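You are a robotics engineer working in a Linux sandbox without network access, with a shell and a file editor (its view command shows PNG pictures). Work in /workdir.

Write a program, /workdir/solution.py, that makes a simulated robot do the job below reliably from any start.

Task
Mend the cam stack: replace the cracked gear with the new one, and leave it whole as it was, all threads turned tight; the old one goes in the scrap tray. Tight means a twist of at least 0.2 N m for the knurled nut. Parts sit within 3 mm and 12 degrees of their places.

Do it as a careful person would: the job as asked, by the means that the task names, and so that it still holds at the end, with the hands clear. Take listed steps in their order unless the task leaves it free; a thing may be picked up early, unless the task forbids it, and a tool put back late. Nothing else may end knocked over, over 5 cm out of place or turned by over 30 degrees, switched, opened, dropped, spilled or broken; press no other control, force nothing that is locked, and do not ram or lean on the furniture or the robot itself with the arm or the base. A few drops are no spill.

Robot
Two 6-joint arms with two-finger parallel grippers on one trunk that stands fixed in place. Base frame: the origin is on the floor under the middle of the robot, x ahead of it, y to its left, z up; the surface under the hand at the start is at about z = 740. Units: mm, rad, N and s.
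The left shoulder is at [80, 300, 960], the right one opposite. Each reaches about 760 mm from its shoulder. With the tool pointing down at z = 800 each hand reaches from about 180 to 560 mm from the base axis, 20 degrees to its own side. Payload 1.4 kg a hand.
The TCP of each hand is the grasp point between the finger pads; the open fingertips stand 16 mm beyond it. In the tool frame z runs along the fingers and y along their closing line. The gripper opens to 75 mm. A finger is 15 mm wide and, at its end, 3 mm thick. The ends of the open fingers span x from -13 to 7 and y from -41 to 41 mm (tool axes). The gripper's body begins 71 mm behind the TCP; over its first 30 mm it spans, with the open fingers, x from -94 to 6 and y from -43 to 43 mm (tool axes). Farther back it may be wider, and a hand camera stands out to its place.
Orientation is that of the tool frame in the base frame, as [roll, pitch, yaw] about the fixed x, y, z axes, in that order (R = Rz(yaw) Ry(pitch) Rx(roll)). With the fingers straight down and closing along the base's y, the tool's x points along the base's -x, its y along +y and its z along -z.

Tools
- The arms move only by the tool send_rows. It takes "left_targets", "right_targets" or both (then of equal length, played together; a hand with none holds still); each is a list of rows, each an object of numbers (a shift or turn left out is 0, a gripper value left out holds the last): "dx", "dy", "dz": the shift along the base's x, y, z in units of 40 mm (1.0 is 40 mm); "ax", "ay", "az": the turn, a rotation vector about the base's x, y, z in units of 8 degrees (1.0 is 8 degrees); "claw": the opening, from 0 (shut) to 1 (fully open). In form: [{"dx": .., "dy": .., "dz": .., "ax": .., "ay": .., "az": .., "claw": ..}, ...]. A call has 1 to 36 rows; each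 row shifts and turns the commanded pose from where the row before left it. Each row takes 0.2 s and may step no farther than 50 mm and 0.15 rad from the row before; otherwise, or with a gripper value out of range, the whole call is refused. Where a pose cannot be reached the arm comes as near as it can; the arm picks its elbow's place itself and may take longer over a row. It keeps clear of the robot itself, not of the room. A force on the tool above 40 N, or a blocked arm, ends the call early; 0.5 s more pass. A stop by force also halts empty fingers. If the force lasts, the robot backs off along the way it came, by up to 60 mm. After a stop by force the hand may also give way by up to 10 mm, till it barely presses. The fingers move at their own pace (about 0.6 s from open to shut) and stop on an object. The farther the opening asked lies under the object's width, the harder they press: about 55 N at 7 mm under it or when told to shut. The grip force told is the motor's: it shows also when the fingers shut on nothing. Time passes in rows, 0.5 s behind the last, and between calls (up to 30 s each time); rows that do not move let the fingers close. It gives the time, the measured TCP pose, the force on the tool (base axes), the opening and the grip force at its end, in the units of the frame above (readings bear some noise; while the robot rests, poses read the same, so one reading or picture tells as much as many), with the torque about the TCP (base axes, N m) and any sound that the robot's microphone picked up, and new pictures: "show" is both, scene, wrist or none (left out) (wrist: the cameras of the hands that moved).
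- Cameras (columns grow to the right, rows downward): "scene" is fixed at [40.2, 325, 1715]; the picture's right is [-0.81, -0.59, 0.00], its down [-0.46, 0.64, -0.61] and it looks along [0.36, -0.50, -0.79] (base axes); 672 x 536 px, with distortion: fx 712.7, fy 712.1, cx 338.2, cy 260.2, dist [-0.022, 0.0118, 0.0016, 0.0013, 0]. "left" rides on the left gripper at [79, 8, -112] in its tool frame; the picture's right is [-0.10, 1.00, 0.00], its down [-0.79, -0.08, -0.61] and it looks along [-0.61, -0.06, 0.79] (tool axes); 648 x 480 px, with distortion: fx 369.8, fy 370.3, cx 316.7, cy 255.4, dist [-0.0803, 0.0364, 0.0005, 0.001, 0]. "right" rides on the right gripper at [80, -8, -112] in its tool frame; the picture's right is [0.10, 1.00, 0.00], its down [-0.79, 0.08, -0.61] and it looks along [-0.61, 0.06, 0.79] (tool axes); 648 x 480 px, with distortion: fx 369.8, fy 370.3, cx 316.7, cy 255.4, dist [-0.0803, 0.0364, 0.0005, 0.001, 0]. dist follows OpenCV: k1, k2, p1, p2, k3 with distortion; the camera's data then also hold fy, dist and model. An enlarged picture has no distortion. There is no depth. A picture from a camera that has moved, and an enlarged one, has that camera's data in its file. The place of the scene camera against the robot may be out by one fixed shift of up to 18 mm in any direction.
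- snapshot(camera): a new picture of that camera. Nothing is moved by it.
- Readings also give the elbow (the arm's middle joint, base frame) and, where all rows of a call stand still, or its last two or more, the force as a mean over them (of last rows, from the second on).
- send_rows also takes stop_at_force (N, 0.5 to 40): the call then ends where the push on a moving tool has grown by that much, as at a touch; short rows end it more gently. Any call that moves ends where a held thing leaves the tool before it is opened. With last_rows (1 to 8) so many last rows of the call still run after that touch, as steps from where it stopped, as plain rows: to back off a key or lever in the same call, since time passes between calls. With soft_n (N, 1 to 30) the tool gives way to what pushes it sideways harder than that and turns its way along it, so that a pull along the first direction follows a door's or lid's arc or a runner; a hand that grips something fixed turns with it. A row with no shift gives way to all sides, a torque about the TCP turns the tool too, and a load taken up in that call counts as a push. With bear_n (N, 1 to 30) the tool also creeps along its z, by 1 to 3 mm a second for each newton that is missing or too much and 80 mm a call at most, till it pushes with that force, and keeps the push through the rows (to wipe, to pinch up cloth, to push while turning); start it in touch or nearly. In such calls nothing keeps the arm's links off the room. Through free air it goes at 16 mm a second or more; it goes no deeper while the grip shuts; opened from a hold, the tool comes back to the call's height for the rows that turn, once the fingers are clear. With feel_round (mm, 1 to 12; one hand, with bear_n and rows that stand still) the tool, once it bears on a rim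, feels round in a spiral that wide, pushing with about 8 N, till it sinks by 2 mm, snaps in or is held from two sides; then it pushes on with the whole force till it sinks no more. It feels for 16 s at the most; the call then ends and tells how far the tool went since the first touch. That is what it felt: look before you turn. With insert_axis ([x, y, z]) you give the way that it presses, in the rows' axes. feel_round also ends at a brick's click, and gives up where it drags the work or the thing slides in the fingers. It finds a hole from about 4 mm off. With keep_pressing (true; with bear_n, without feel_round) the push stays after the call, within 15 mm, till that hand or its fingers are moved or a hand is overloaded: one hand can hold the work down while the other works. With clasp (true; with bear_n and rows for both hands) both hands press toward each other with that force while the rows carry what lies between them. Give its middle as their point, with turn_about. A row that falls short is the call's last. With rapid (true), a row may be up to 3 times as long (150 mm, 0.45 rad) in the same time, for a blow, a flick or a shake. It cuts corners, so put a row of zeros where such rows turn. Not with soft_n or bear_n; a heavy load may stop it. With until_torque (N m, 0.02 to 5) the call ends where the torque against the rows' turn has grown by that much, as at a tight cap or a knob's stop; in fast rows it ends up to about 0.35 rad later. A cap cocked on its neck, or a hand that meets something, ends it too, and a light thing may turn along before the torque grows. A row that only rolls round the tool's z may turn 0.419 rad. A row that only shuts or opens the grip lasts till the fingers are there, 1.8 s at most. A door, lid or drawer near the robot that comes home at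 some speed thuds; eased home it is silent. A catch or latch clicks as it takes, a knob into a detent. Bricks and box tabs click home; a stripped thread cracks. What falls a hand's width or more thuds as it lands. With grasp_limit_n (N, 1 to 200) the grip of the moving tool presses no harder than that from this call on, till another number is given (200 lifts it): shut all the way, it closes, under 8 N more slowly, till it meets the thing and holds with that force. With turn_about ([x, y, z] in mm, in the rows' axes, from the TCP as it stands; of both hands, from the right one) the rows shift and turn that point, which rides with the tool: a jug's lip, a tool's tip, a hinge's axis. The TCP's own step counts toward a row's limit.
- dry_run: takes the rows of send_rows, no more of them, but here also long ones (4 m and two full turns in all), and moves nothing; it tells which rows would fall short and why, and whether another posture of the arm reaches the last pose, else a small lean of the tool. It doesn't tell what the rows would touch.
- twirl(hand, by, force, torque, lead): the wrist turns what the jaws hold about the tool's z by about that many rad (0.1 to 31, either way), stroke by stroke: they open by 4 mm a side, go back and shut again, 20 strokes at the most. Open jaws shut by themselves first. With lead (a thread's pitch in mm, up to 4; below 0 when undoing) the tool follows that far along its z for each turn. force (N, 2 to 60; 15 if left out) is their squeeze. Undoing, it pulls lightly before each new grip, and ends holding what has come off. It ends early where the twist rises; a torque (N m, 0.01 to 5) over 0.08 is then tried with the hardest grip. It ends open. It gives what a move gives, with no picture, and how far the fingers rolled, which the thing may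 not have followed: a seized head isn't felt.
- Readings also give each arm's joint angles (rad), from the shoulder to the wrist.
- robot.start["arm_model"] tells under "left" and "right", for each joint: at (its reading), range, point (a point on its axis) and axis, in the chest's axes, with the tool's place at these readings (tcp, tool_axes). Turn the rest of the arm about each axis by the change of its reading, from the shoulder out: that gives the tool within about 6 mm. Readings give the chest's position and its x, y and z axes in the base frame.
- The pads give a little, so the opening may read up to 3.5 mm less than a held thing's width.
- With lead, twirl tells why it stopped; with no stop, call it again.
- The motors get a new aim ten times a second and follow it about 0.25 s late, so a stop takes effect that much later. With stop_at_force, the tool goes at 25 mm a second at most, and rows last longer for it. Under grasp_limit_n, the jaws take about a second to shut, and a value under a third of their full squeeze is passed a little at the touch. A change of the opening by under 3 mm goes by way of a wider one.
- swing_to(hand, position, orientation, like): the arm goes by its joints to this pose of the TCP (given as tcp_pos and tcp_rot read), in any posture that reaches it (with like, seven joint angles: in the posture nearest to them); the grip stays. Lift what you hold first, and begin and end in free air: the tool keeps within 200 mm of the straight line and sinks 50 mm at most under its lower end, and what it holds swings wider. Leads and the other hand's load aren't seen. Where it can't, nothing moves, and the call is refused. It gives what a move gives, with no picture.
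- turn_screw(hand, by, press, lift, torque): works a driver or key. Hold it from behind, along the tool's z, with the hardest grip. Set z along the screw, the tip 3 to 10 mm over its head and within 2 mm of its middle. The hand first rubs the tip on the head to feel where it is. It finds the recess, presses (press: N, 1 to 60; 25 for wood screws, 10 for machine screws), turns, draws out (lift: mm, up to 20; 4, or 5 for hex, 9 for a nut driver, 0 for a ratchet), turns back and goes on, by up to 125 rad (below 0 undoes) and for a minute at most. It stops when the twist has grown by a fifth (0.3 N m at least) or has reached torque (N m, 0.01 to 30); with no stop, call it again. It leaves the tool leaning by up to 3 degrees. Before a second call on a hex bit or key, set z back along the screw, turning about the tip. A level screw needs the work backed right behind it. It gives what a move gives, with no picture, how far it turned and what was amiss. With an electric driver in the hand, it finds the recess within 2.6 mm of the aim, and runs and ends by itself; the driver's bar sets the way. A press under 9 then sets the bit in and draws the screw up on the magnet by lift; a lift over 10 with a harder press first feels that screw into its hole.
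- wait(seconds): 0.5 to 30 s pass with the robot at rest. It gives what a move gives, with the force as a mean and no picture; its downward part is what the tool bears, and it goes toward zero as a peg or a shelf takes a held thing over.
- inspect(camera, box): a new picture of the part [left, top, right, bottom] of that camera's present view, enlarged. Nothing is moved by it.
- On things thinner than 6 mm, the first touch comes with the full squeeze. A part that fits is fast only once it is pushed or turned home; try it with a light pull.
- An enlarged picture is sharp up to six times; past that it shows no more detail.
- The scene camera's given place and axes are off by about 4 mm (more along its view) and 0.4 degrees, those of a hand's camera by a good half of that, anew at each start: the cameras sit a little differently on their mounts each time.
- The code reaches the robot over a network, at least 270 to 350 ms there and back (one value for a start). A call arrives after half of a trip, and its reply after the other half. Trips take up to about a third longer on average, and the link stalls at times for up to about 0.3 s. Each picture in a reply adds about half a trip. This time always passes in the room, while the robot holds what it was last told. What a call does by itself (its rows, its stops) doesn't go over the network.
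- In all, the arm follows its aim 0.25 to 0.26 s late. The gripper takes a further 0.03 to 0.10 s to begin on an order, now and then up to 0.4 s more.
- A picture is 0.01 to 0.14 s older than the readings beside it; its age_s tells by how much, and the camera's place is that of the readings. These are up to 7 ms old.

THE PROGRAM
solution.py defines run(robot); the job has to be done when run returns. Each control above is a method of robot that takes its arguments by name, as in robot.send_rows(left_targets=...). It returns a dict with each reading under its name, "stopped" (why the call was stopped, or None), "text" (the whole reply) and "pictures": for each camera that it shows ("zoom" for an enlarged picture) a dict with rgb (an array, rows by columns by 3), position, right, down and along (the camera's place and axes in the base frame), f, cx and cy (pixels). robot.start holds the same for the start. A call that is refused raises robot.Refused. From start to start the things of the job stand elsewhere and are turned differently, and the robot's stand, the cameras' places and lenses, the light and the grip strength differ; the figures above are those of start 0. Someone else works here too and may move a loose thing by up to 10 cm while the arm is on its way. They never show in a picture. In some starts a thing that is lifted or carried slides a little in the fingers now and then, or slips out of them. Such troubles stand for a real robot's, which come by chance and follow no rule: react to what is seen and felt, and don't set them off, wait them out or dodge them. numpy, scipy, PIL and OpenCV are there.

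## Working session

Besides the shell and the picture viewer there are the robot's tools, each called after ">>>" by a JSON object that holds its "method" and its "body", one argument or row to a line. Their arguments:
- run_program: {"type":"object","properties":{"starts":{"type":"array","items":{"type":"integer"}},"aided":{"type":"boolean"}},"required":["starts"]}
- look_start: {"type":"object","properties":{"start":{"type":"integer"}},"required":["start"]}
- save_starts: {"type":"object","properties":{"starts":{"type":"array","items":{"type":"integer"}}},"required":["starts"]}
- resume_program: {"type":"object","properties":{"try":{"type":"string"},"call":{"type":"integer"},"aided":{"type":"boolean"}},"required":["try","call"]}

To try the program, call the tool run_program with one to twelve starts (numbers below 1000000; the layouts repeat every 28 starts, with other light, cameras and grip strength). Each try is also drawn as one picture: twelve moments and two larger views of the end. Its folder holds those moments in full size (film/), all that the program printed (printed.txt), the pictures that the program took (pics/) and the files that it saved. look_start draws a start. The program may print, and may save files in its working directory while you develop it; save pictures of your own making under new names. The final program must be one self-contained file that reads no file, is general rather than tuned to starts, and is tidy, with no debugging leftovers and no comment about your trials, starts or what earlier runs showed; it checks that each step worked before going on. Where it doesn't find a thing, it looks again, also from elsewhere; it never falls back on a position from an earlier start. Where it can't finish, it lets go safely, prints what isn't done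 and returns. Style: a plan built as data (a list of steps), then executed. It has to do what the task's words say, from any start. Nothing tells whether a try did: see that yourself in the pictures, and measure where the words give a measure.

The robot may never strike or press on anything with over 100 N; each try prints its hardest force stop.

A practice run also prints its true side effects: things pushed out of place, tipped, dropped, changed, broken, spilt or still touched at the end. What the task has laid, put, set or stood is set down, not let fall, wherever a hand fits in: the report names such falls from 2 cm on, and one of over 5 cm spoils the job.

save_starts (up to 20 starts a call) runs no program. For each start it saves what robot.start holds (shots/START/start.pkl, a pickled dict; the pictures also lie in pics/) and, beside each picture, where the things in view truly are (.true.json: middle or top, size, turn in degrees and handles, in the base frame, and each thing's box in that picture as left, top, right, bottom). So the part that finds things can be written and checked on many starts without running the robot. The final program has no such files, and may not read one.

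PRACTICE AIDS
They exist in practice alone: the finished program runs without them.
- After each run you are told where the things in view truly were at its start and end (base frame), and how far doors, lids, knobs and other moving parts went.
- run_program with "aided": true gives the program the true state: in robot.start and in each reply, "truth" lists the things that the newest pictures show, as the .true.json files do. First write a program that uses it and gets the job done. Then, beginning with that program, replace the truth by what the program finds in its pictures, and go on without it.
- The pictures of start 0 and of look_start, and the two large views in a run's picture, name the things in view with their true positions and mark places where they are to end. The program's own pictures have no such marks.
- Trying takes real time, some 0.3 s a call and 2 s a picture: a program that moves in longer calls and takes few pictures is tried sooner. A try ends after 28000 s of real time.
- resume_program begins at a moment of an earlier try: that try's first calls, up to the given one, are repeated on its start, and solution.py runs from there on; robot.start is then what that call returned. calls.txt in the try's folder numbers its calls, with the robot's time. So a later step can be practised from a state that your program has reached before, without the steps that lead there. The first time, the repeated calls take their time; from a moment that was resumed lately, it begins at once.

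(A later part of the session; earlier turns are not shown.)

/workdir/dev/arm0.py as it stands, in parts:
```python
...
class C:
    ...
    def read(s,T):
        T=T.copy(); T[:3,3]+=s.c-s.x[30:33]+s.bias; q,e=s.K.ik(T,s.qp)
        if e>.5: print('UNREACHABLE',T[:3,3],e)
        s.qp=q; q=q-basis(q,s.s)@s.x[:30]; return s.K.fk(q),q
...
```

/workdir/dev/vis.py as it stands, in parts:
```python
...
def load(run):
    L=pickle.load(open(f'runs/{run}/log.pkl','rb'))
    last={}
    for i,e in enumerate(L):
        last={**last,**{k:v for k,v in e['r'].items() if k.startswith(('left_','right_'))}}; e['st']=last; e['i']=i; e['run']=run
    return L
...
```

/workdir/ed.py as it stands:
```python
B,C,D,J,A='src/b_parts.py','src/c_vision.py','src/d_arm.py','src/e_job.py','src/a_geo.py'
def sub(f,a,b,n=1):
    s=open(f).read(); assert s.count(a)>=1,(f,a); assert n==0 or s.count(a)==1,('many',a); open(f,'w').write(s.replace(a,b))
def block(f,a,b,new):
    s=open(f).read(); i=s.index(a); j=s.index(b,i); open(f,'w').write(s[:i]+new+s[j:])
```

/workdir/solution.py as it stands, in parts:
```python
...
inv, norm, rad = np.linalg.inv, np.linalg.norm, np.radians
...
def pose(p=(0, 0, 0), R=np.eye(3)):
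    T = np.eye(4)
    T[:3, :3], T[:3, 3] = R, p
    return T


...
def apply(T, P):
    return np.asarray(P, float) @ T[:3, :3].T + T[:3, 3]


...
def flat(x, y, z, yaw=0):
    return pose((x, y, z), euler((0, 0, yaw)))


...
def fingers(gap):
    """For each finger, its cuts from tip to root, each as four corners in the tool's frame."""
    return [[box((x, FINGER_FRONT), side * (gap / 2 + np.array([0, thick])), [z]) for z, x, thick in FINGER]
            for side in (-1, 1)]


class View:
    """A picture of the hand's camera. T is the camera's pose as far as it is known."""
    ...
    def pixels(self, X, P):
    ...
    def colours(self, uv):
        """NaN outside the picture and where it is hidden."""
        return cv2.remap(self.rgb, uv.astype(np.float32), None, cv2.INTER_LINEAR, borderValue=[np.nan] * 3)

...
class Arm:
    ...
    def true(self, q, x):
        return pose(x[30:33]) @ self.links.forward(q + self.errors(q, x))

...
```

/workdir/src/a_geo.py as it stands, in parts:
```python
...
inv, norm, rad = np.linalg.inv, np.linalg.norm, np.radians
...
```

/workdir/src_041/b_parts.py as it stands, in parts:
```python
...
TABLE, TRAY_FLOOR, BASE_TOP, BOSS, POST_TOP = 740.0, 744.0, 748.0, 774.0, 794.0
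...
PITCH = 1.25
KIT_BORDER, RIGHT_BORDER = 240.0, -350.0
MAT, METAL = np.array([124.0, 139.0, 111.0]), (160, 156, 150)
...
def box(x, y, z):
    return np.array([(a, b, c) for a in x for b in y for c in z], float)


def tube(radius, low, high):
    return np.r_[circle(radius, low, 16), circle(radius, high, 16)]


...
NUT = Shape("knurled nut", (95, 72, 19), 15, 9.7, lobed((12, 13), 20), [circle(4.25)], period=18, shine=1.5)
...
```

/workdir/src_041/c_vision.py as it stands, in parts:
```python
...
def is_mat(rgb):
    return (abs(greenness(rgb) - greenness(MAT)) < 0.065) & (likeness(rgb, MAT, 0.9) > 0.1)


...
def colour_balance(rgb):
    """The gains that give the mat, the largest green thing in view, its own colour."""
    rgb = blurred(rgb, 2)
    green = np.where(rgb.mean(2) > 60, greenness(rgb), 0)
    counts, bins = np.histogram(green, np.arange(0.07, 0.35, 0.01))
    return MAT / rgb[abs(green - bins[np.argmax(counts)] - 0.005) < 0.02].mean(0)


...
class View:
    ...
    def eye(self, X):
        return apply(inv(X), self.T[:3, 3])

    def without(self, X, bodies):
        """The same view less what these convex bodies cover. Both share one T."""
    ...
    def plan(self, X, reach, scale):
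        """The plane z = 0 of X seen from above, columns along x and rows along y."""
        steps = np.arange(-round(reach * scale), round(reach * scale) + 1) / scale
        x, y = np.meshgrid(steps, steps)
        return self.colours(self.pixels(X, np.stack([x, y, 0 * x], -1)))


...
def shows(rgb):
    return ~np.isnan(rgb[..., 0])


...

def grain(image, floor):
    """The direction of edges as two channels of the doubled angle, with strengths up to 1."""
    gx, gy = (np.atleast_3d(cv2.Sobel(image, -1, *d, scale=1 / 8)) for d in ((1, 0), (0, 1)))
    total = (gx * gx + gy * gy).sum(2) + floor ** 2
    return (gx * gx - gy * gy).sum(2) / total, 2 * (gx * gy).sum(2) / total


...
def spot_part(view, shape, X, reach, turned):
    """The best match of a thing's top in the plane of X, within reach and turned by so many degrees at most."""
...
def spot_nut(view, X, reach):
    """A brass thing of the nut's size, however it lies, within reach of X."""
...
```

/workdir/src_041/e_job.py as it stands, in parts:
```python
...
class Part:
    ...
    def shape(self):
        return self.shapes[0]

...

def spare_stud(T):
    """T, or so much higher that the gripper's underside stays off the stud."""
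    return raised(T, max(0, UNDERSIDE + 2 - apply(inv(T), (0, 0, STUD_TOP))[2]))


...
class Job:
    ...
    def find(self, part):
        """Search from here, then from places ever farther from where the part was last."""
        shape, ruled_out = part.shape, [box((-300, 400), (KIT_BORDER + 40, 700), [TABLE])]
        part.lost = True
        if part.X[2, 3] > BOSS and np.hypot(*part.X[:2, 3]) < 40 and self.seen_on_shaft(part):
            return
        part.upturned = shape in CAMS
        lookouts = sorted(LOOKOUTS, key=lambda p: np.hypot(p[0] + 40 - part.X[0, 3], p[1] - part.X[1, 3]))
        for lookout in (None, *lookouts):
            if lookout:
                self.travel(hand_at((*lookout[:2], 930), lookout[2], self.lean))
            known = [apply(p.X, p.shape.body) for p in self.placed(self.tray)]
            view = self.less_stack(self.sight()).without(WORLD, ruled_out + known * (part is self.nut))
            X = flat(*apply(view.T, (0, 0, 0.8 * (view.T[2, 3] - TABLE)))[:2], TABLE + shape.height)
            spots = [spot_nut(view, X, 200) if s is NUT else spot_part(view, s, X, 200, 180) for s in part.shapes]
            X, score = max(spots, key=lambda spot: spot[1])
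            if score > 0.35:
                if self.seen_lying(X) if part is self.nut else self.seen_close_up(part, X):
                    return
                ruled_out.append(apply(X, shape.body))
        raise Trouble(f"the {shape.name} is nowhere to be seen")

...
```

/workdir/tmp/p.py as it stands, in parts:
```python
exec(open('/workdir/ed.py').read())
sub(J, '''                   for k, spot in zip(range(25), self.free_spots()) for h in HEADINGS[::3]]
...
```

View /workdir/tmp/c3.png

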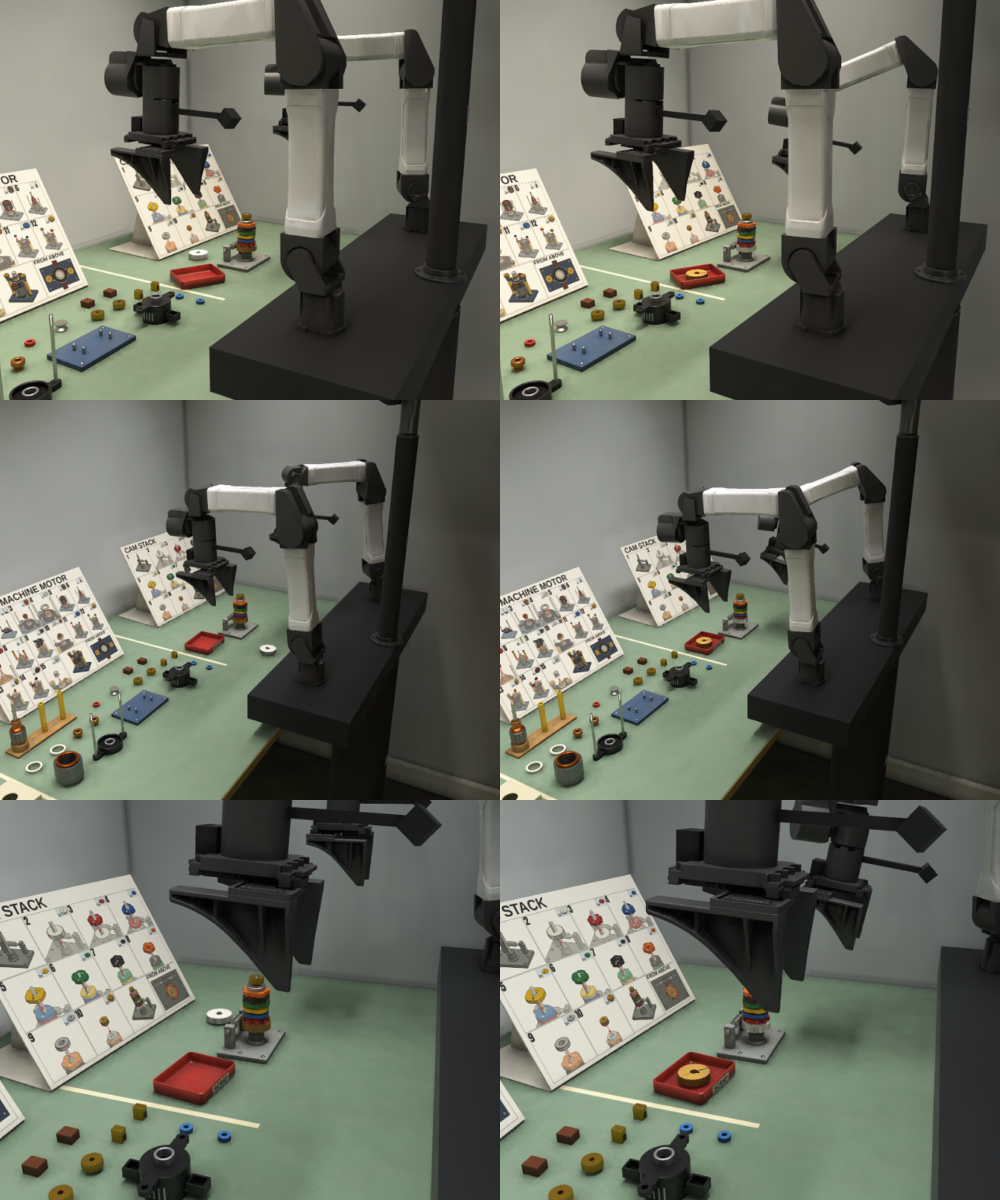

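View /workdir/tmp/n256.png

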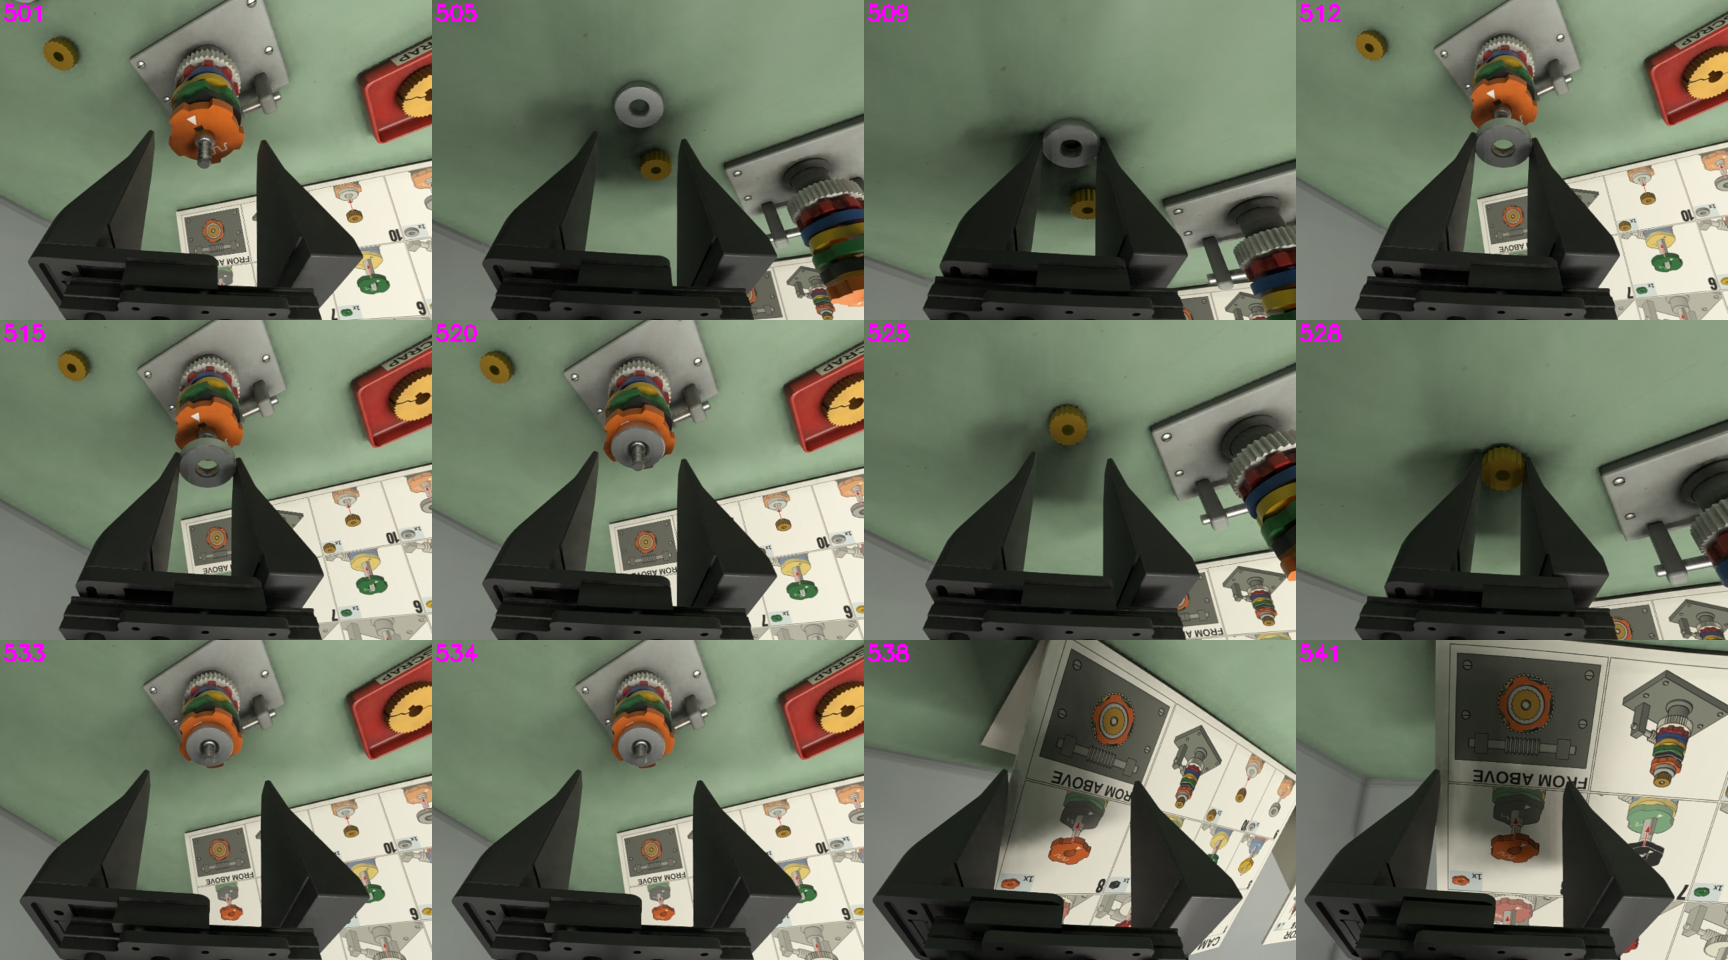

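```bash
cd /workdir; grep -a -l "put the nut on: the knurled nut slipped" runs/0[2-4]*/printed.txt; for f in $(grep -a -l "put the nut on: the knurled nut slipped" runs/0[2-4]*/out.txt 2>/dev/null); do echo "#### $f"; grep -a -B9 "put the nut on: the knurled nut slipped" $f | cut -c1-210; done; echo; for n in 538 541; do cat runs/042_start256/pics/${n}_right.json | tr -d '\n ' | cut -c1-600; echo; done
```

```text
runs/022_start64/printed.txt
runs/025_start102/printed.txt
runs/031_start136/printed.txt
runs/036_start212/printed.txt
runs/036_start221/printed.txt
runs/041_start237/printed.txt
runs/041_start243/printed.txt
runs/042_start249/printed.txt
runs/042_start256/printed.txt
#### runs/022_start64/out.txt
  524 t841 send n7   -> tip [ -70.6 -111.1  746.3] h -35.1 lean 9.8 lead [-0.7 -1.4 -7.3] gap 40.7 F [0. 0. 0.] Mz -0.02 
  525 t843 send n2   -> tip [ -69.6 -111.3  744.5] h -34.7 lean 9.7 lead [ 1.2  0.2 -4.6] gap 40.7 F [-2. -0.  0.] Mz 0.01 
  526 t844 send n2   -> tip [ -69.3 -111.4  745.8] h -35.0 lean 9.9 lead [ 1.3  0.7 -1.9] gap 40.7 F [ 2. -0.  0.] Mz 0.00 
  527 t846 send n2 claw 0 {'grasp_limit_n': 35} -> tip [ -69.5 -111.4  746.6] h -35.2 lean 9.9 lead [ 1.5  0.6 -2.7] gap 24.3 F [ 1.  0. -0.] Mz -0.02 
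  528 look
       learn base y [-0.4  1.1 -0.5] [ 0.1 -0. ] n 73 share 0.88 tip moved [ 0.4 -0.8  0.2] 
       learn y [-1.   0.9  0.1] [0.5 0.2] n 265 share 0.89 tip moved [ 0. -0. -0.] 
     knurled nut rest spot 0.62 n 265 share 0.89 [ -70.  -111.5  755. ] [ 0.2  0.  81.3] d [-0.9 -0.9  0. ] TRUE off [-0.1  0.5 -0.5] yaw 179 tilt 0
  529 t849 send n10   -> tip [ -2.1 -10.3 895.1] h -35.1 lean 10.0 lead [0. 0. 0.] gap 0.0 F [4. 1. 0.] Mz -0.03 stopped in row 10 (right hand): the held thing left the tool; the commanded pose is now the measu
put the nut on: the knurled nut slipped from the fingers
#### runs/025_start102/out.txt
       learn y [-0.2  0.1 -0.1] [0.6 0. ] n 349 share 0.87 tip moved [ 0. -0. -0.] 
     knurled nut rest spot 0.86 n 349 share 0.87 [ -87.3 -108.7  755. ] [ 0.1 -0.  90.4] d [-0.1 -0.1 -0. ] TRUE off [-0.3  0.3  0.5] yaw -180 tilt 0
  460 t790 send n6   -> tip [ -87.8 -108.9  747. ] h -35.2 lean 9.9 lead [-2.3  1.2 -1.1] gap 41.4 F [-0. -0.  1.] Mz 0.02 
  461 t792 send n3 claw 0 {'grasp_limit_n': 35} -> tip [ -88.2 -109.3  746.1] h -35.0 lean 10.0 lead [0.2 1.1 1.5] gap 24.5 F [0. 0. 0.] Mz 0.01 
  462 look
       learn base y [-0.1 -0.6 -0.3] [-0.   0.1] n 78 share 0.90 tip moved [0.1 0.5 0.1] 
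       learn y [-0.6  0.5 -0.2] [0.7 0.2] n 258 share 0.88 tip moved [ 0. -0. -0.] 
     knurled nut rest spot 0.64 n 258 share 0.88 [ -87.9 -109.2  755. ] [ 0.2  0.  89.8] d [-0.6 -0.6 -0. ] TRUE off [-1.   0.8 -0.5] yaw 180 tilt 0
  463 t795 send n10   -> tip [ -5.3 -13.8 886.5] h -35.0 lean 10.4 lead [0. 0. 0.] gap 0.1 F [3. 1. 0.] Mz -0.04 stopped in row 10 (right hand): the held thing left the tool; the commanded pose is now the measu
put the nut on: the knurled nut slipped from the fingers
#### runs/031_start136/out.txt
     knurled nut rest spot 0.85 n 348 share 0.88 [ -71.2 -109.2  755. ] [ 0.1  0.  95.3] d [-0.1 -0.5  0. ] TRUE off [-0.2  0.8  0.5] yaw -162 tilt 0
  486 t786 send n7   -> tip [ -70.6 -107.9  746.8] h -35.4 lean 9.8 lead [-4.2  1.2 -3.5] gap 40.7 F [1. 1. 1.] Mz 0.00 
  487 t787 send n2   -> tip [ -72.3 -108.9  745.3] h -34.7 lean 9.7 lead [-2.6  0.1 -2.2] gap 40.7 F [-0. -1.  0.] Mz 0.02 
  488 t789 send n3 claw 0 {'grasp_limit_n': 35} -> tip [ -71.3 -108.8  745.9] h -34.7 lean 9.8 lead [-1.6  0.8 -0.8] gap 24.5 F [ 0.  1. -0.] Mz -0.01 
  489 look
       learn base y [-0.3  0.4 -0. ] [ 0.2 -0.1] n 78 share 0.96 tip moved [ 0.2 -0.3  0.1] 
       learn y [0.5 0.1 0.1] [ 0.8 -0.1] n 251 share 0.87 tip moved [ 0. -0. -0.] 
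     knurled nut rest spot 0.62 n 251 share 0.87 [ -71.4 -108.8  755. ] [ 0.2 -0.  94.9] d [-0.2  0.4 -0. ] TRUE off [-0.4  0.2 -0.5] yaw -162 tilt 0
  490 t792 send n10   -> tip [-37.8 -79.3 882. ] h -35.3 lean 10.0 lead [0. 0. 0.] gap 0.0 F [4. 2. 0.] Mz -0.02 stopped in row 8 (right hand): the held thing left the tool; the commanded pose is now the measur
put the nut on: the knurled nut slipped from the fingers

{"position":[552.5,-267.0,881.8],"right":[-0.3493,0.9369,-0.015],"down":[0.1969,0.089,0.9763],"along":[0.9161,0.3381,-0.2156],"f":369.8,"cx":316.7,"cy":255.4,"fy":370.3,"dist":[-0.0803,0.0364,0.0005,0.001,0],"model":"radial","age_s":0.109}

{"position":[546.9,-171.4,884.5],"right":[0.1687,0.9856,-0.0149],"down":[0.2127,-0.0216,0.9769],"along":[0.9625,-0.1679,-0.2133],"f":369.8,"cx":316.7,"cy":255.4,"fy":370.3,"dist":[-0.0803,0.0364,0.0005,0.001,0],"model":"radial","age_s":0.134}
```

View /workdir/runs/042_start256/pics/572_right.png

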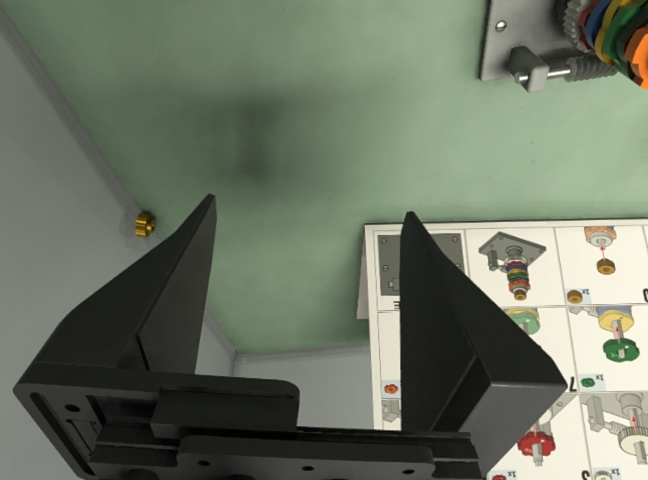

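```bash
cd /workdir; cat > tmp/board.py <<'E'
import json,cv2,numpy as np,sys
def cam(f):
    j=json.load(open(f)); R=np.array([j['right'],j['down'],j['along']]).T
    K=np.array([[j['f'],0,j['cx']],[0,j['fy'],j['cy']],[0,0,1]])
    def ray(u,v):
        x,y=cv2.undistortPoints(np.array([[[u,v]]],float),K,np.array(j['dist']))[0,0]; d=R@[x,y,1]; return np.array(j['position']),d/np.linalg.norm(d)
    return ray
def onz(r,z): p,d=r; return p+d*(z-p[2])/d[2]
if __name__=='__main__':
    r=cam('runs/042_start256/pics/572_right.json')
    print(onz(r(364,225),740),onz(r(645,218),740),'nut',onz(r(144,224),753), 'wall',onz(r(20,50),740),onz(r(236,352),740))
E
python3 tmp/board.py; ls shots | head -40; ls shots/0/pics
```

```text
[ 668.95276794 -264.85505858  740.        ] [736.57321717  50.53786352 740.        ] nut [ 594.04500749 -496.49184186  753.        ] wall [ 413.40686655 -493.78130126  740.        ] [ 920.0111607  -533.39853964  740.        ]
0
1
10
11
12
13
14
15
16
17
18
19
2
20
21
22
23
24
25
26
27
3
4
5
6
7
8
9
000_left.json
000_left.png
000_left.true.json
000_right.json
000_right.png
000_right.true.json
000_scene.json
000_scene.png
000_scene.true.json
```

View /workdir/start0/pics/000_scene.png

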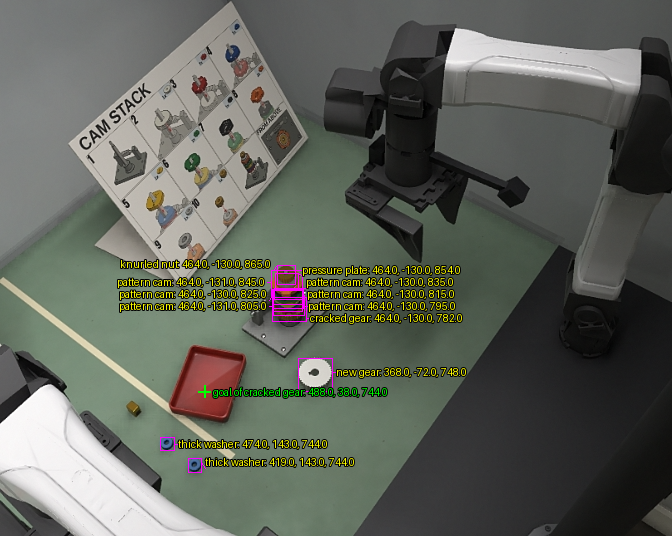

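```bash
cd /workdir; cat > tmp/board2.py <<'E'
import sys; sys.path.insert(0,'tmp'); sys.path.insert(0,'.')
from board import *
import solution as S
r=cam('start0/pics/000_scene.json')
c=np.array([464,-130,0])
BR,BL=onz(r(309,139),740)-c,onz(r(178,282),740)-c
print('foot',BR,BL)
for px,B in (((233,2),BR),((69,144),BL)):
    p,d=r(*px); p=p-c
    u=(BL-BR); u/=np.linalg.norm(u)
    t=((B-p)@u)/(d@u); print('top',p+t*d)
print('rear foot',onz(r(95,245),740)-c)
print('wall',onz(r(470,195),740)-c,onz(r(330,130),740)-c)
for n in (538,541,548,551,557,560,566,569,576,579):
    j=json.load(open(f'runs/042_start256/pics/{n}_right.json')); R=np.array([j['right'],j['down'],j['along']]).T
    T=S.pose(np.array(j['position'])-[464,-80,0],R)@S.inv(S.MOUNT)
    P=S.apply(T,np.r_[S.HAND_BODY,np.reshape(S.fingers(75),(-1,3))])
    k=P[:,0].argmax()
    print(n,'tip',S.apply(T,S.TIP).round(),'farthest x',P[k].round(),'lowest',P[:,2].min().round(),'min y',P[:,1].min().round())
E
python3 tmp/board2.py
```

```text
foot [ 250.10152296 -371.34973211  740.        ] [214.12900688  40.23116348 740.        ]
top [ 401.12907811 -358.1497969   997.27777654]
top [368.09901433  53.68827149 982.24520845]
rear foot [390.02959147  68.02548543 740.        ]
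wall [ -85.9615812  -426.93287664  740.        ] [ 231.973257   -417.46131807  740.        ]
538 tip [ 223. -138.  835.] farthest x [ 261. -185.  956.] lowest 828.0 min y -238.0
541 tip [ 224. -116.  838.] farthest x [257. -79. 964.] lowest 831.0 min y -184.0
548 tip [ 35. 219. 859.] farthest x [ 92. 197. 980.] lowest 853.0 min y 55.0
551 tip [ 22. 236. 862.] farthest x [ 67. 195. 983.] lowest 855.0 min y 108.0
557 tip [100. 144. 888.] farthest x [ 156.  122. 1009.] lowest 882.0 min y -19.0
560 tip [ 65. 190. 889.] farthest x [ 103.  142. 1009.] lowest 882.0 min y 88.0
566 tip [ 45. 237. 806.] farthest x [101. 214. 927.] lowest 799.0 min y 72.0
569 tip [ 45. 237. 806.] farthest x [ 90. 197. 927.] lowest 799.0 min y 111.0
576 tip [ 109. -301.  886.] farthest x [ 165. -280.  990.] lowest 879.0 min y -340.0
579 tip [ 109. -301.  888.] farthest x [ 166. -280.  991.] lowest 881.0 min y -340.0
```

```bash
cd /workdir; cat > tmp/board3.py <<'E'
import sys,pickle,json,cv2,numpy as np; sys.path.insert(0,'.')
import solution as S
tiles=[]
for s in range(28):
    st=pickle.load(open(f'shots/{s}/start.pkl','rb')); p=st['pictures']['scene']
    tr=json.load(open(f'shots/{s}/pics/000_scene.true.json')); tr=tr if isinstance(tr,list) else tr.get('things',tr)
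    cs=[t['centre'] for t in tr if t['name'] in('knurled nut','cracked gear','pattern cam','pressure plate')]
    c=np.round(cs[0][:2]) if cs else np.array([464,-80])
    v=S.View(p,1.0)
    x,y=np.meshgrid(np.arange(400,-1,-2.5),np.arange(300,-451,-2.5),indexing='ij')
    rgb=np.nan_to_num(v.colours(v.pixels(S.flat(*c,740),np.stack([x,y,0*x],-1))))[...,::-1].astype(np.uint8).copy()
    cv2.line(rgb,(0,80),(300,80),(0,0,255),1); cv2.putText(rgb,str(s),(3,155),0,.5,(255,0,255),2)
    tiles.append(rgb)
tiles+= [0*tiles[0]]*2
cv2.imwrite('tmp/b.png',np.vstack([np.hstack(tiles[k:k+5]) for k in range(0,30,5)]))
E
python3 tmp/board3.py
```

```text
(no output)
```

View /workdir/tmp/b.png

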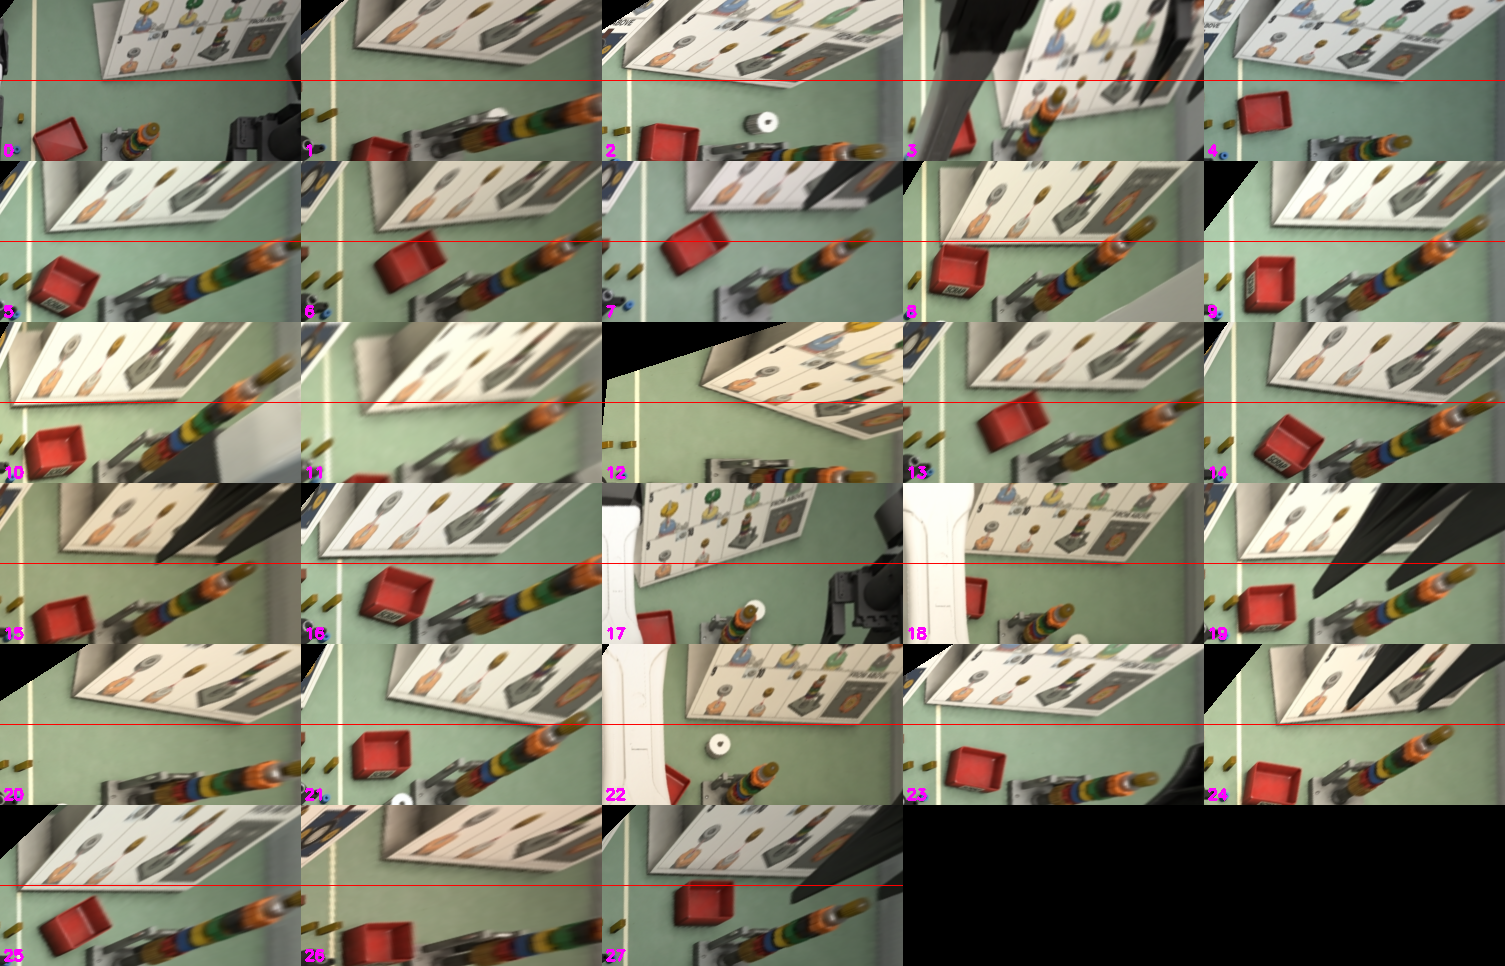

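```bash
cd /workdir; python3 - <<'E'
exec(open('/workdir/ed.py').read())
sub(B,"KIT_BORDER, RIGHT_BORDER = 240.0, -350.0","KIT_BORDER, RIGHT_BORDER, BOARD_BORDER = 240.0, -350.0, 70.0")
sub(C,'''def grain(image, floor):''','''def is_print(view, X, radius):
    """Whether what shows at X is a picture on the instruction board: behind the stack, with no mat around it."""
    rgb = view.plan(X, radius + 15, 1)
    return X[0, 3] > BOARD_BORDER and is_mat(rgb).sum() < 0.25 * shows(rgb).sum()


def grain(image, floor):''')
sub(J,'''            X = flat(*apply(view.T, (0, 0, 0.8 * (view.T[2, 3] - TABLE)))[:2], TABLE + shape.height)
            spots = [spot_nut(view, X, 200) if s is NUT else spot_part(view, s, X, 200, 180) for s in part.shapes]
            X, score = max(spots, key=lambda spot: spot[1])
            if score > 0.35:
''','''            X = likeliest_place(view, part)
            if X is not None:
''')
sub(J,'''def spare_stud(T):''','''def likeliest_place(view, part):
    """Where on the table the part seems to lie in this view, or None."""
    middle = flat(*apply(view.T, (0, 0, 0.8 * (view.T[2, 3] - TABLE)))[:2], TABLE + part.shape.height)
    for _ in range(6):
        spots = [spot_nut(view, middle, 200) if s is NUT else spot_part(view, s, middle, 200, 180) for s in part.shapes]
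        X, score = max(spots, key=lambda spot: spot[1])
        if score <= 0.35:
            return None
        if not is_print(view, X, part.shape.radius):
            return X
        view = view.without(X, [part.shape.body])


def spare_stud(T):''')
E
cat src/*.py > tmp/cand.py; awk 'length>120' tmp/cand.py
cat > tmp/tp.py <<'E'
import sys,json,glob,pickle,cv2,numpy as np; sys.path.insert(0,'tmp')
import cand as S
from multiprocessing import Pool
def share(view,X,r):
    rgb=view.plan(X,r+15,1); return S.is_mat(rgb).sum()/max(1,S.shows(rgb).sum())
def rd(f): return cv2.imread(f)[...,::-1]
bal=S.colour_balance(rd(sorted(glob.glob('runs/042_start256/pics/*_right.png'))[0]))
for n in (534,538,541,544,554,563,572):
    p=json.load(open(f'runs/042_start256/pics/{n}_right.json')); p['rgb']=rd(f'runs/042_start256/pics/{n}_right.png')
    v=S.View(p,bal); v.T=S.flat(-464,80,0)@v.T; tool=v.T@S.inv(S.MOUNT)
    v=v.without(tool,[*[np.r_[a,b] for c in S.fingers(68) for a,b in zip(c,c[1:])],S.box((-100,12),(-70,70),(S.UNDERSIDE+1,-90))]).without(np.eye(4),[S.tube(30,758,870),S.box((-300,400),(280,700),[740])])
    m=S.flat(*S.apply(v.T,(0,0,0.8*(v.T[2,3]-740)))[:2],755); out=[]
    for k in range(4):
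        X,s=S.spot_nut(v,m,200)
        if s<.3: break
        out.append('%s s%.2f mat%.2f %s'%(X[:2,3].round(),s,share(v,X,13),S.is_print(v,X,13))); v=v.without(X,[S.NUT.body])
    print(n,out)
E
python3 tmp/tp.py
cat > tmp/tp2.py <<'E'
# every wide search of the practice logs: how much mat shows round what was found
import sys,re,glob,pickle,cv2,numpy as np; sys.path.insert(0,'tmp')
import cand as S
from multiprocessing import Pool
SH={s.name:s for s in (*S.CAMS,S.OLD_GEAR,S.NEW_GEAR,S.PLATE,S.NUT,S.TRAY)}; SH['nut']=S.NUT
def one(d):
    out=[]
    try: L=pickle.load(open(d+'/log.pkl','rb'))
    except Exception as e: return out
    n=None
    for l in open(d+'/out.txt',errors='replace'):
        m=re.match(r'  (\d+) look',l)
        if m: n=int(m.group(1))
        m=re.match(r'     wide (.*?) \[([^\]]*)\].* (\S+)$',l.rstrip())
        if m and float(m.group(3))>.35 and n is not None and n<len(L) and 'balance' in L[n]:
            sh=SH[m.group(1)]; xy=[float(a) for a in m.group(2).split()][:2]
            i=cv2.imread(d+'/i%04d.png'%n)
            if i is None or xy[0]<40: continue
            p=dict(L[n]['r']['pictures']['right']); p['rgb']=i[...,::-1]
            v=S.View(p,L[n]['balance']); v.T=L[n]['cam']
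            v=v.without(L[n]['tool'],[*[np.r_[a,b] for c in S.fingers(L[n]['gap']) for a,b in zip(c,c[1:])],S.box((-100,12),(-70,70),(S.UNDERSIDE+1,-90))]).without(np.eye(4),[S.tube(26,758,872),*S.WORM])
            X=S.flat(*xy,740+sh.height); rgb=v.plan(X,sh.radius+15,1)
            out.append((round(S.is_mat(rgb).sum()/max(1,S.shows(rgb).sum()),2),sh.name,xy,float(m.group(3)),d[5:],n))
    return out
if __name__=='__main__':
    R=sorted(sum(Pool(4).map(one,sorted(glob.glob('runs/02[2-9]_*')+glob.glob('runs/03*')+glob.glob('runs/040*'))),[]))
    print(len(R)); [print(r) for r in R[:45]]
E
timeout 500 python3 tmp/tp2.py
```

```text
534 ['[ 262. -151.] s0.55 mat0.03 True', '[ 264. -219.] s0.47 mat0.33 False', '[ 219. -190.] s0.51 mat0.38 False', '[ 194. -155.] s0.49 mat0.42 False']
538 ['[409.  12.] s0.55 mat0.01 True', '[212. -78.] s0.45 mat0.37 False', '[262. -88.] s0.37 mat0.04 True', '[294. -78.] s0.38 mat0.06 True']
541 []
544 ['[ 96. 264.] s0.69 mat0.69 False', '[290.  -8.] s0.59 mat0.04 True', '[ 55. 229.] s0.50 mat0.68 False', '[185. 219.] s0.49 mat0.51 False']
554 ['[191. 208.] s0.71 mat0.46 False', '[-55. 227.] s0.51 mat0.86 False', '[-23. 225.] s0.48 mat0.84 False', '[  1. 223.] s0.52 mat0.86 False']
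563 ['[ 60. 216.] s0.50 mat0.68 False', '[ 14. 219.] s0.45 mat0.82 False', '[-34. 222.] s0.45 mat0.77 False', '[ 63. -53.] s0.31 mat0.45 False']
572 ['[ 130. -415.] s0.92 mat0.34 False', '[ 202. -172.] s0.53 mat0.52 False', '[301.  14.] s0.51 mat0.02 True', '[ 296. -189.] s0.48 mat0.18 True']
105
(np.float64(0.0), 'new gear', [253.2, -28.9], 0.44, '022_start73', 21)
(np.float64(0.0), 'new gear', [268.7, -81.0], 0.43, '022_start57', 21)
(np.float64(0.0), 'new gear', [271.2, -82.0], 0.41, '031_start113', 21)
(np.float64(0.01), 'new gear', [252.8, -32.3], 0.4, '031_start129', 18)
(np.float64(0.01), 'new gear', [254.8, -15.4], 0.4, '022_start58', 18)
(np.float64(0.01), 'new gear', [270.3, -79.6], 0.41, '037_start225', 21)
(np.float64(0.2), 'new gear', [246.9, 28.5], 0.46, '030_start1', 21)
(np.float64(0.24), 'scrap tray', [100.5, 165.0], 0.77, '022_start64', 19)
(np.float64(0.3), 'scrap tray', [64.9, 168.3], 0.74, '031_start117', 19)
(np.float64(0.3), 'scrap tray', [122.4, 85.7], 0.78, '030_start6', 19)
(np.float64(0.32), 'scrap tray', [122.6, 86.6], 0.75, '038_start230', 19)
(np.float64(0.32), 'scrap tray', [122.7, 85.9], 0.72, '025_start90', 19)
(np.float64(0.33), 'scrap tray', [123.8, 86.4], 0.71, '040_start230', 19)
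(np.float64(0.33), 'scrap tray', [125.8, 97.8], 0.74, '039_start230', 19)
(np.float64(0.34), 'scrap tray', [67.7, 154.0], 0.77, '038_start229', 19)
(np.float64(0.34), 'scrap tray', [68.8, 154.3], 0.74, '039_start229', 19)
(np.float64(0.35), 'scrap tray', [68.2, 154.4], 0.69, '040_start229', 19)
(np.float64(0.35), 'scrap tray', [68.5, 153.8], 0.73, '030_start5', 19)
(np.float64(0.36), 'scrap tray', [67.5, 153.3], 0.72, '027_start5', 19)
(np.float64(0.37), 'scrap tray', [64.1, 178.0], 0.77, '025_start94', 19)
(np.float64(0.37), 'scrap tray', [67.5, 152.6], 0.6, '025_start89', 19)
(np.float64(0.37), 'scrap tray', [100.1, 164.5], 0.71, '040_start232', 19)
(np.float64(0.39), 'scrap tray', [60.9, 180.1], 0.64, '037_start227', 19)
(np.float64(0.39), 'scrap tray', [65.7, 181.7], 0.62, '031_start115', 19)
(np.float64(0.4), 'scrap tray', [60.8, 180.0], 0.63, '027_start3', 19)
(np.float64(0.42), 'scrap tray', [41.2, 154.6], 0.74, '031_start138', 19)
(np.float64(0.42), 'scrap tray', [61.0, 179.7], 0.58, '025_start87', 19)
(np.float64(0.43), 'scrap tray', [55.6, 178.7], 0.58, '030_start3', 19)
(np.float64(0.43), 'scrap tray', [107.8, 180.1], 0.78, '022_start60', 19)
(np.float64(0.44), 'scrap tray', [124.1, 101.5], 0.58, '022_start69', 19)
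(np.float64(0.46), 'scrap tray', [67.2, 182.5], 0.75, '038_start103', 19)
(np.float64(0.46), 'scrap tray', [92.1, 124.1], 0.77, '025_start100', 19)
(np.float64(0.46), 'scrap tray', [111.2, 180.2], 0.79, '027_start4', 19)
(np.float64(0.47), 'scrap tray', [50.0, 153.5], 0.61, '037_start226', 25)
(np.float64(0.47), 'scrap tray', [92.4, 123.9], 0.77, '038_start212', 19)
(np.float64(0.47), 'scrap tray', [92.7, 123.1], 0.76, '040_start212', 19)
(np.float64(0.48), 'scrap tray', [48.5, 146.2], 0.62, '022_start58', 31)
(np.float64(0.48), 'scrap tray', [50.1, 154.3], 0.61, '030_start2', 25)
(np.float64(0.48), 'scrap tray', [50.6, 153.4], 0.6, '027_start2', 25)
(np.float64(0.48), 'scrap tray', [92.2, 123.9], 0.77, '039_start212', 19)
(np.float64(0.48), 'scrap tray', [92.7, 123.9], 0.77, '037_start212', 19)
(np.float64(0.49), 'scrap tray', [110.6, 179.5], 0.79, '030_start4', 19)
(np.float64(0.5), 'scrap tray', [73.2, 157.0], 0.7, '025_start107', 19)
(np.float64(0.51), 'scrap tray', [102.0, 148.6], 0.74, '022_start77', 19)
(np.float64(0.51), 'scrap tray', [111.2, 180.5], 0.8, '038_start228', 19)
```

```bash
cd /workdir; cmp solution.py tmp/final_v2.py && echo "solution is v2"; diff -r src src_041; grep -a -h "wide nut" runs/0[2-4]*/out.txt | awk '{print $NF}' | sort -n | tr '\n' ' '
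```

```text
solution is v2
diff -r src/b_parts.py src_041/b_parts.py
10c10
< KIT_BORDER, RIGHT_BORDER, BOARD_BORDER = 240.0, -350.0, 70.0
---
> KIT_BORDER, RIGHT_BORDER = 240.0, -350.0
diff -r src/c_vision.py src_041/c_vision.py
235,240d234
< def is_print(view, X, radius):
<     """Whether what shows at X is a picture on the instruction board: behind the stack, with no mat around it."""
<     rgb = view.plan(X, radius + 15, 1)
<     return X[0, 3] > BOARD_BORDER and is_mat(rgb).sum() < 0.25 * shows(rgb).sum()
< 
< 
diff -r src/e_job.py src_041/e_job.py
68,80d67
< def likeliest_place(view, part):
<     """Where on the table the part seems to lie in this view, or None."""
<     middle = flat(*apply(view.T, (0, 0, 0.8 * (view.T[2, 3] - TABLE)))[:2], TABLE + part.shape.height)
<     for _ in range(6):
<         spots = [spot_nut(view, middle, 200) if s is NUT else spot_part(view, s, middle, 200, 180) for s in part.shapes]
<         X, score = max(spots, key=lambda spot: spot[1])
<         if score <= 0.35:
<             return None
<         if not is_print(view, X, part.shape.radius):
<             return X
<         view = view.without(X, [part.shape.body])
< 
< 
212,213c199,202
<             X = likeliest_place(view, part)
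<             if X is not None:
---
>             X = flat(*apply(view.T, (0, 0, 0.8 * (view.T[2, 3] - TABLE)))[:2], TABLE + shape.height)
>             spots = [spot_nut(view, X, 200) if s is NUT else spot_part(view, s, X, 200, 180) for s in part.shapes]
>             X, score = max(spots, key=lambda spot: spot[1])
>             if score > 0.35:
0.32 0.71 0.78 0.91 0.99 0.99 0.99 0.99 1.00 1.00 1.00 1.00 1.00 
```

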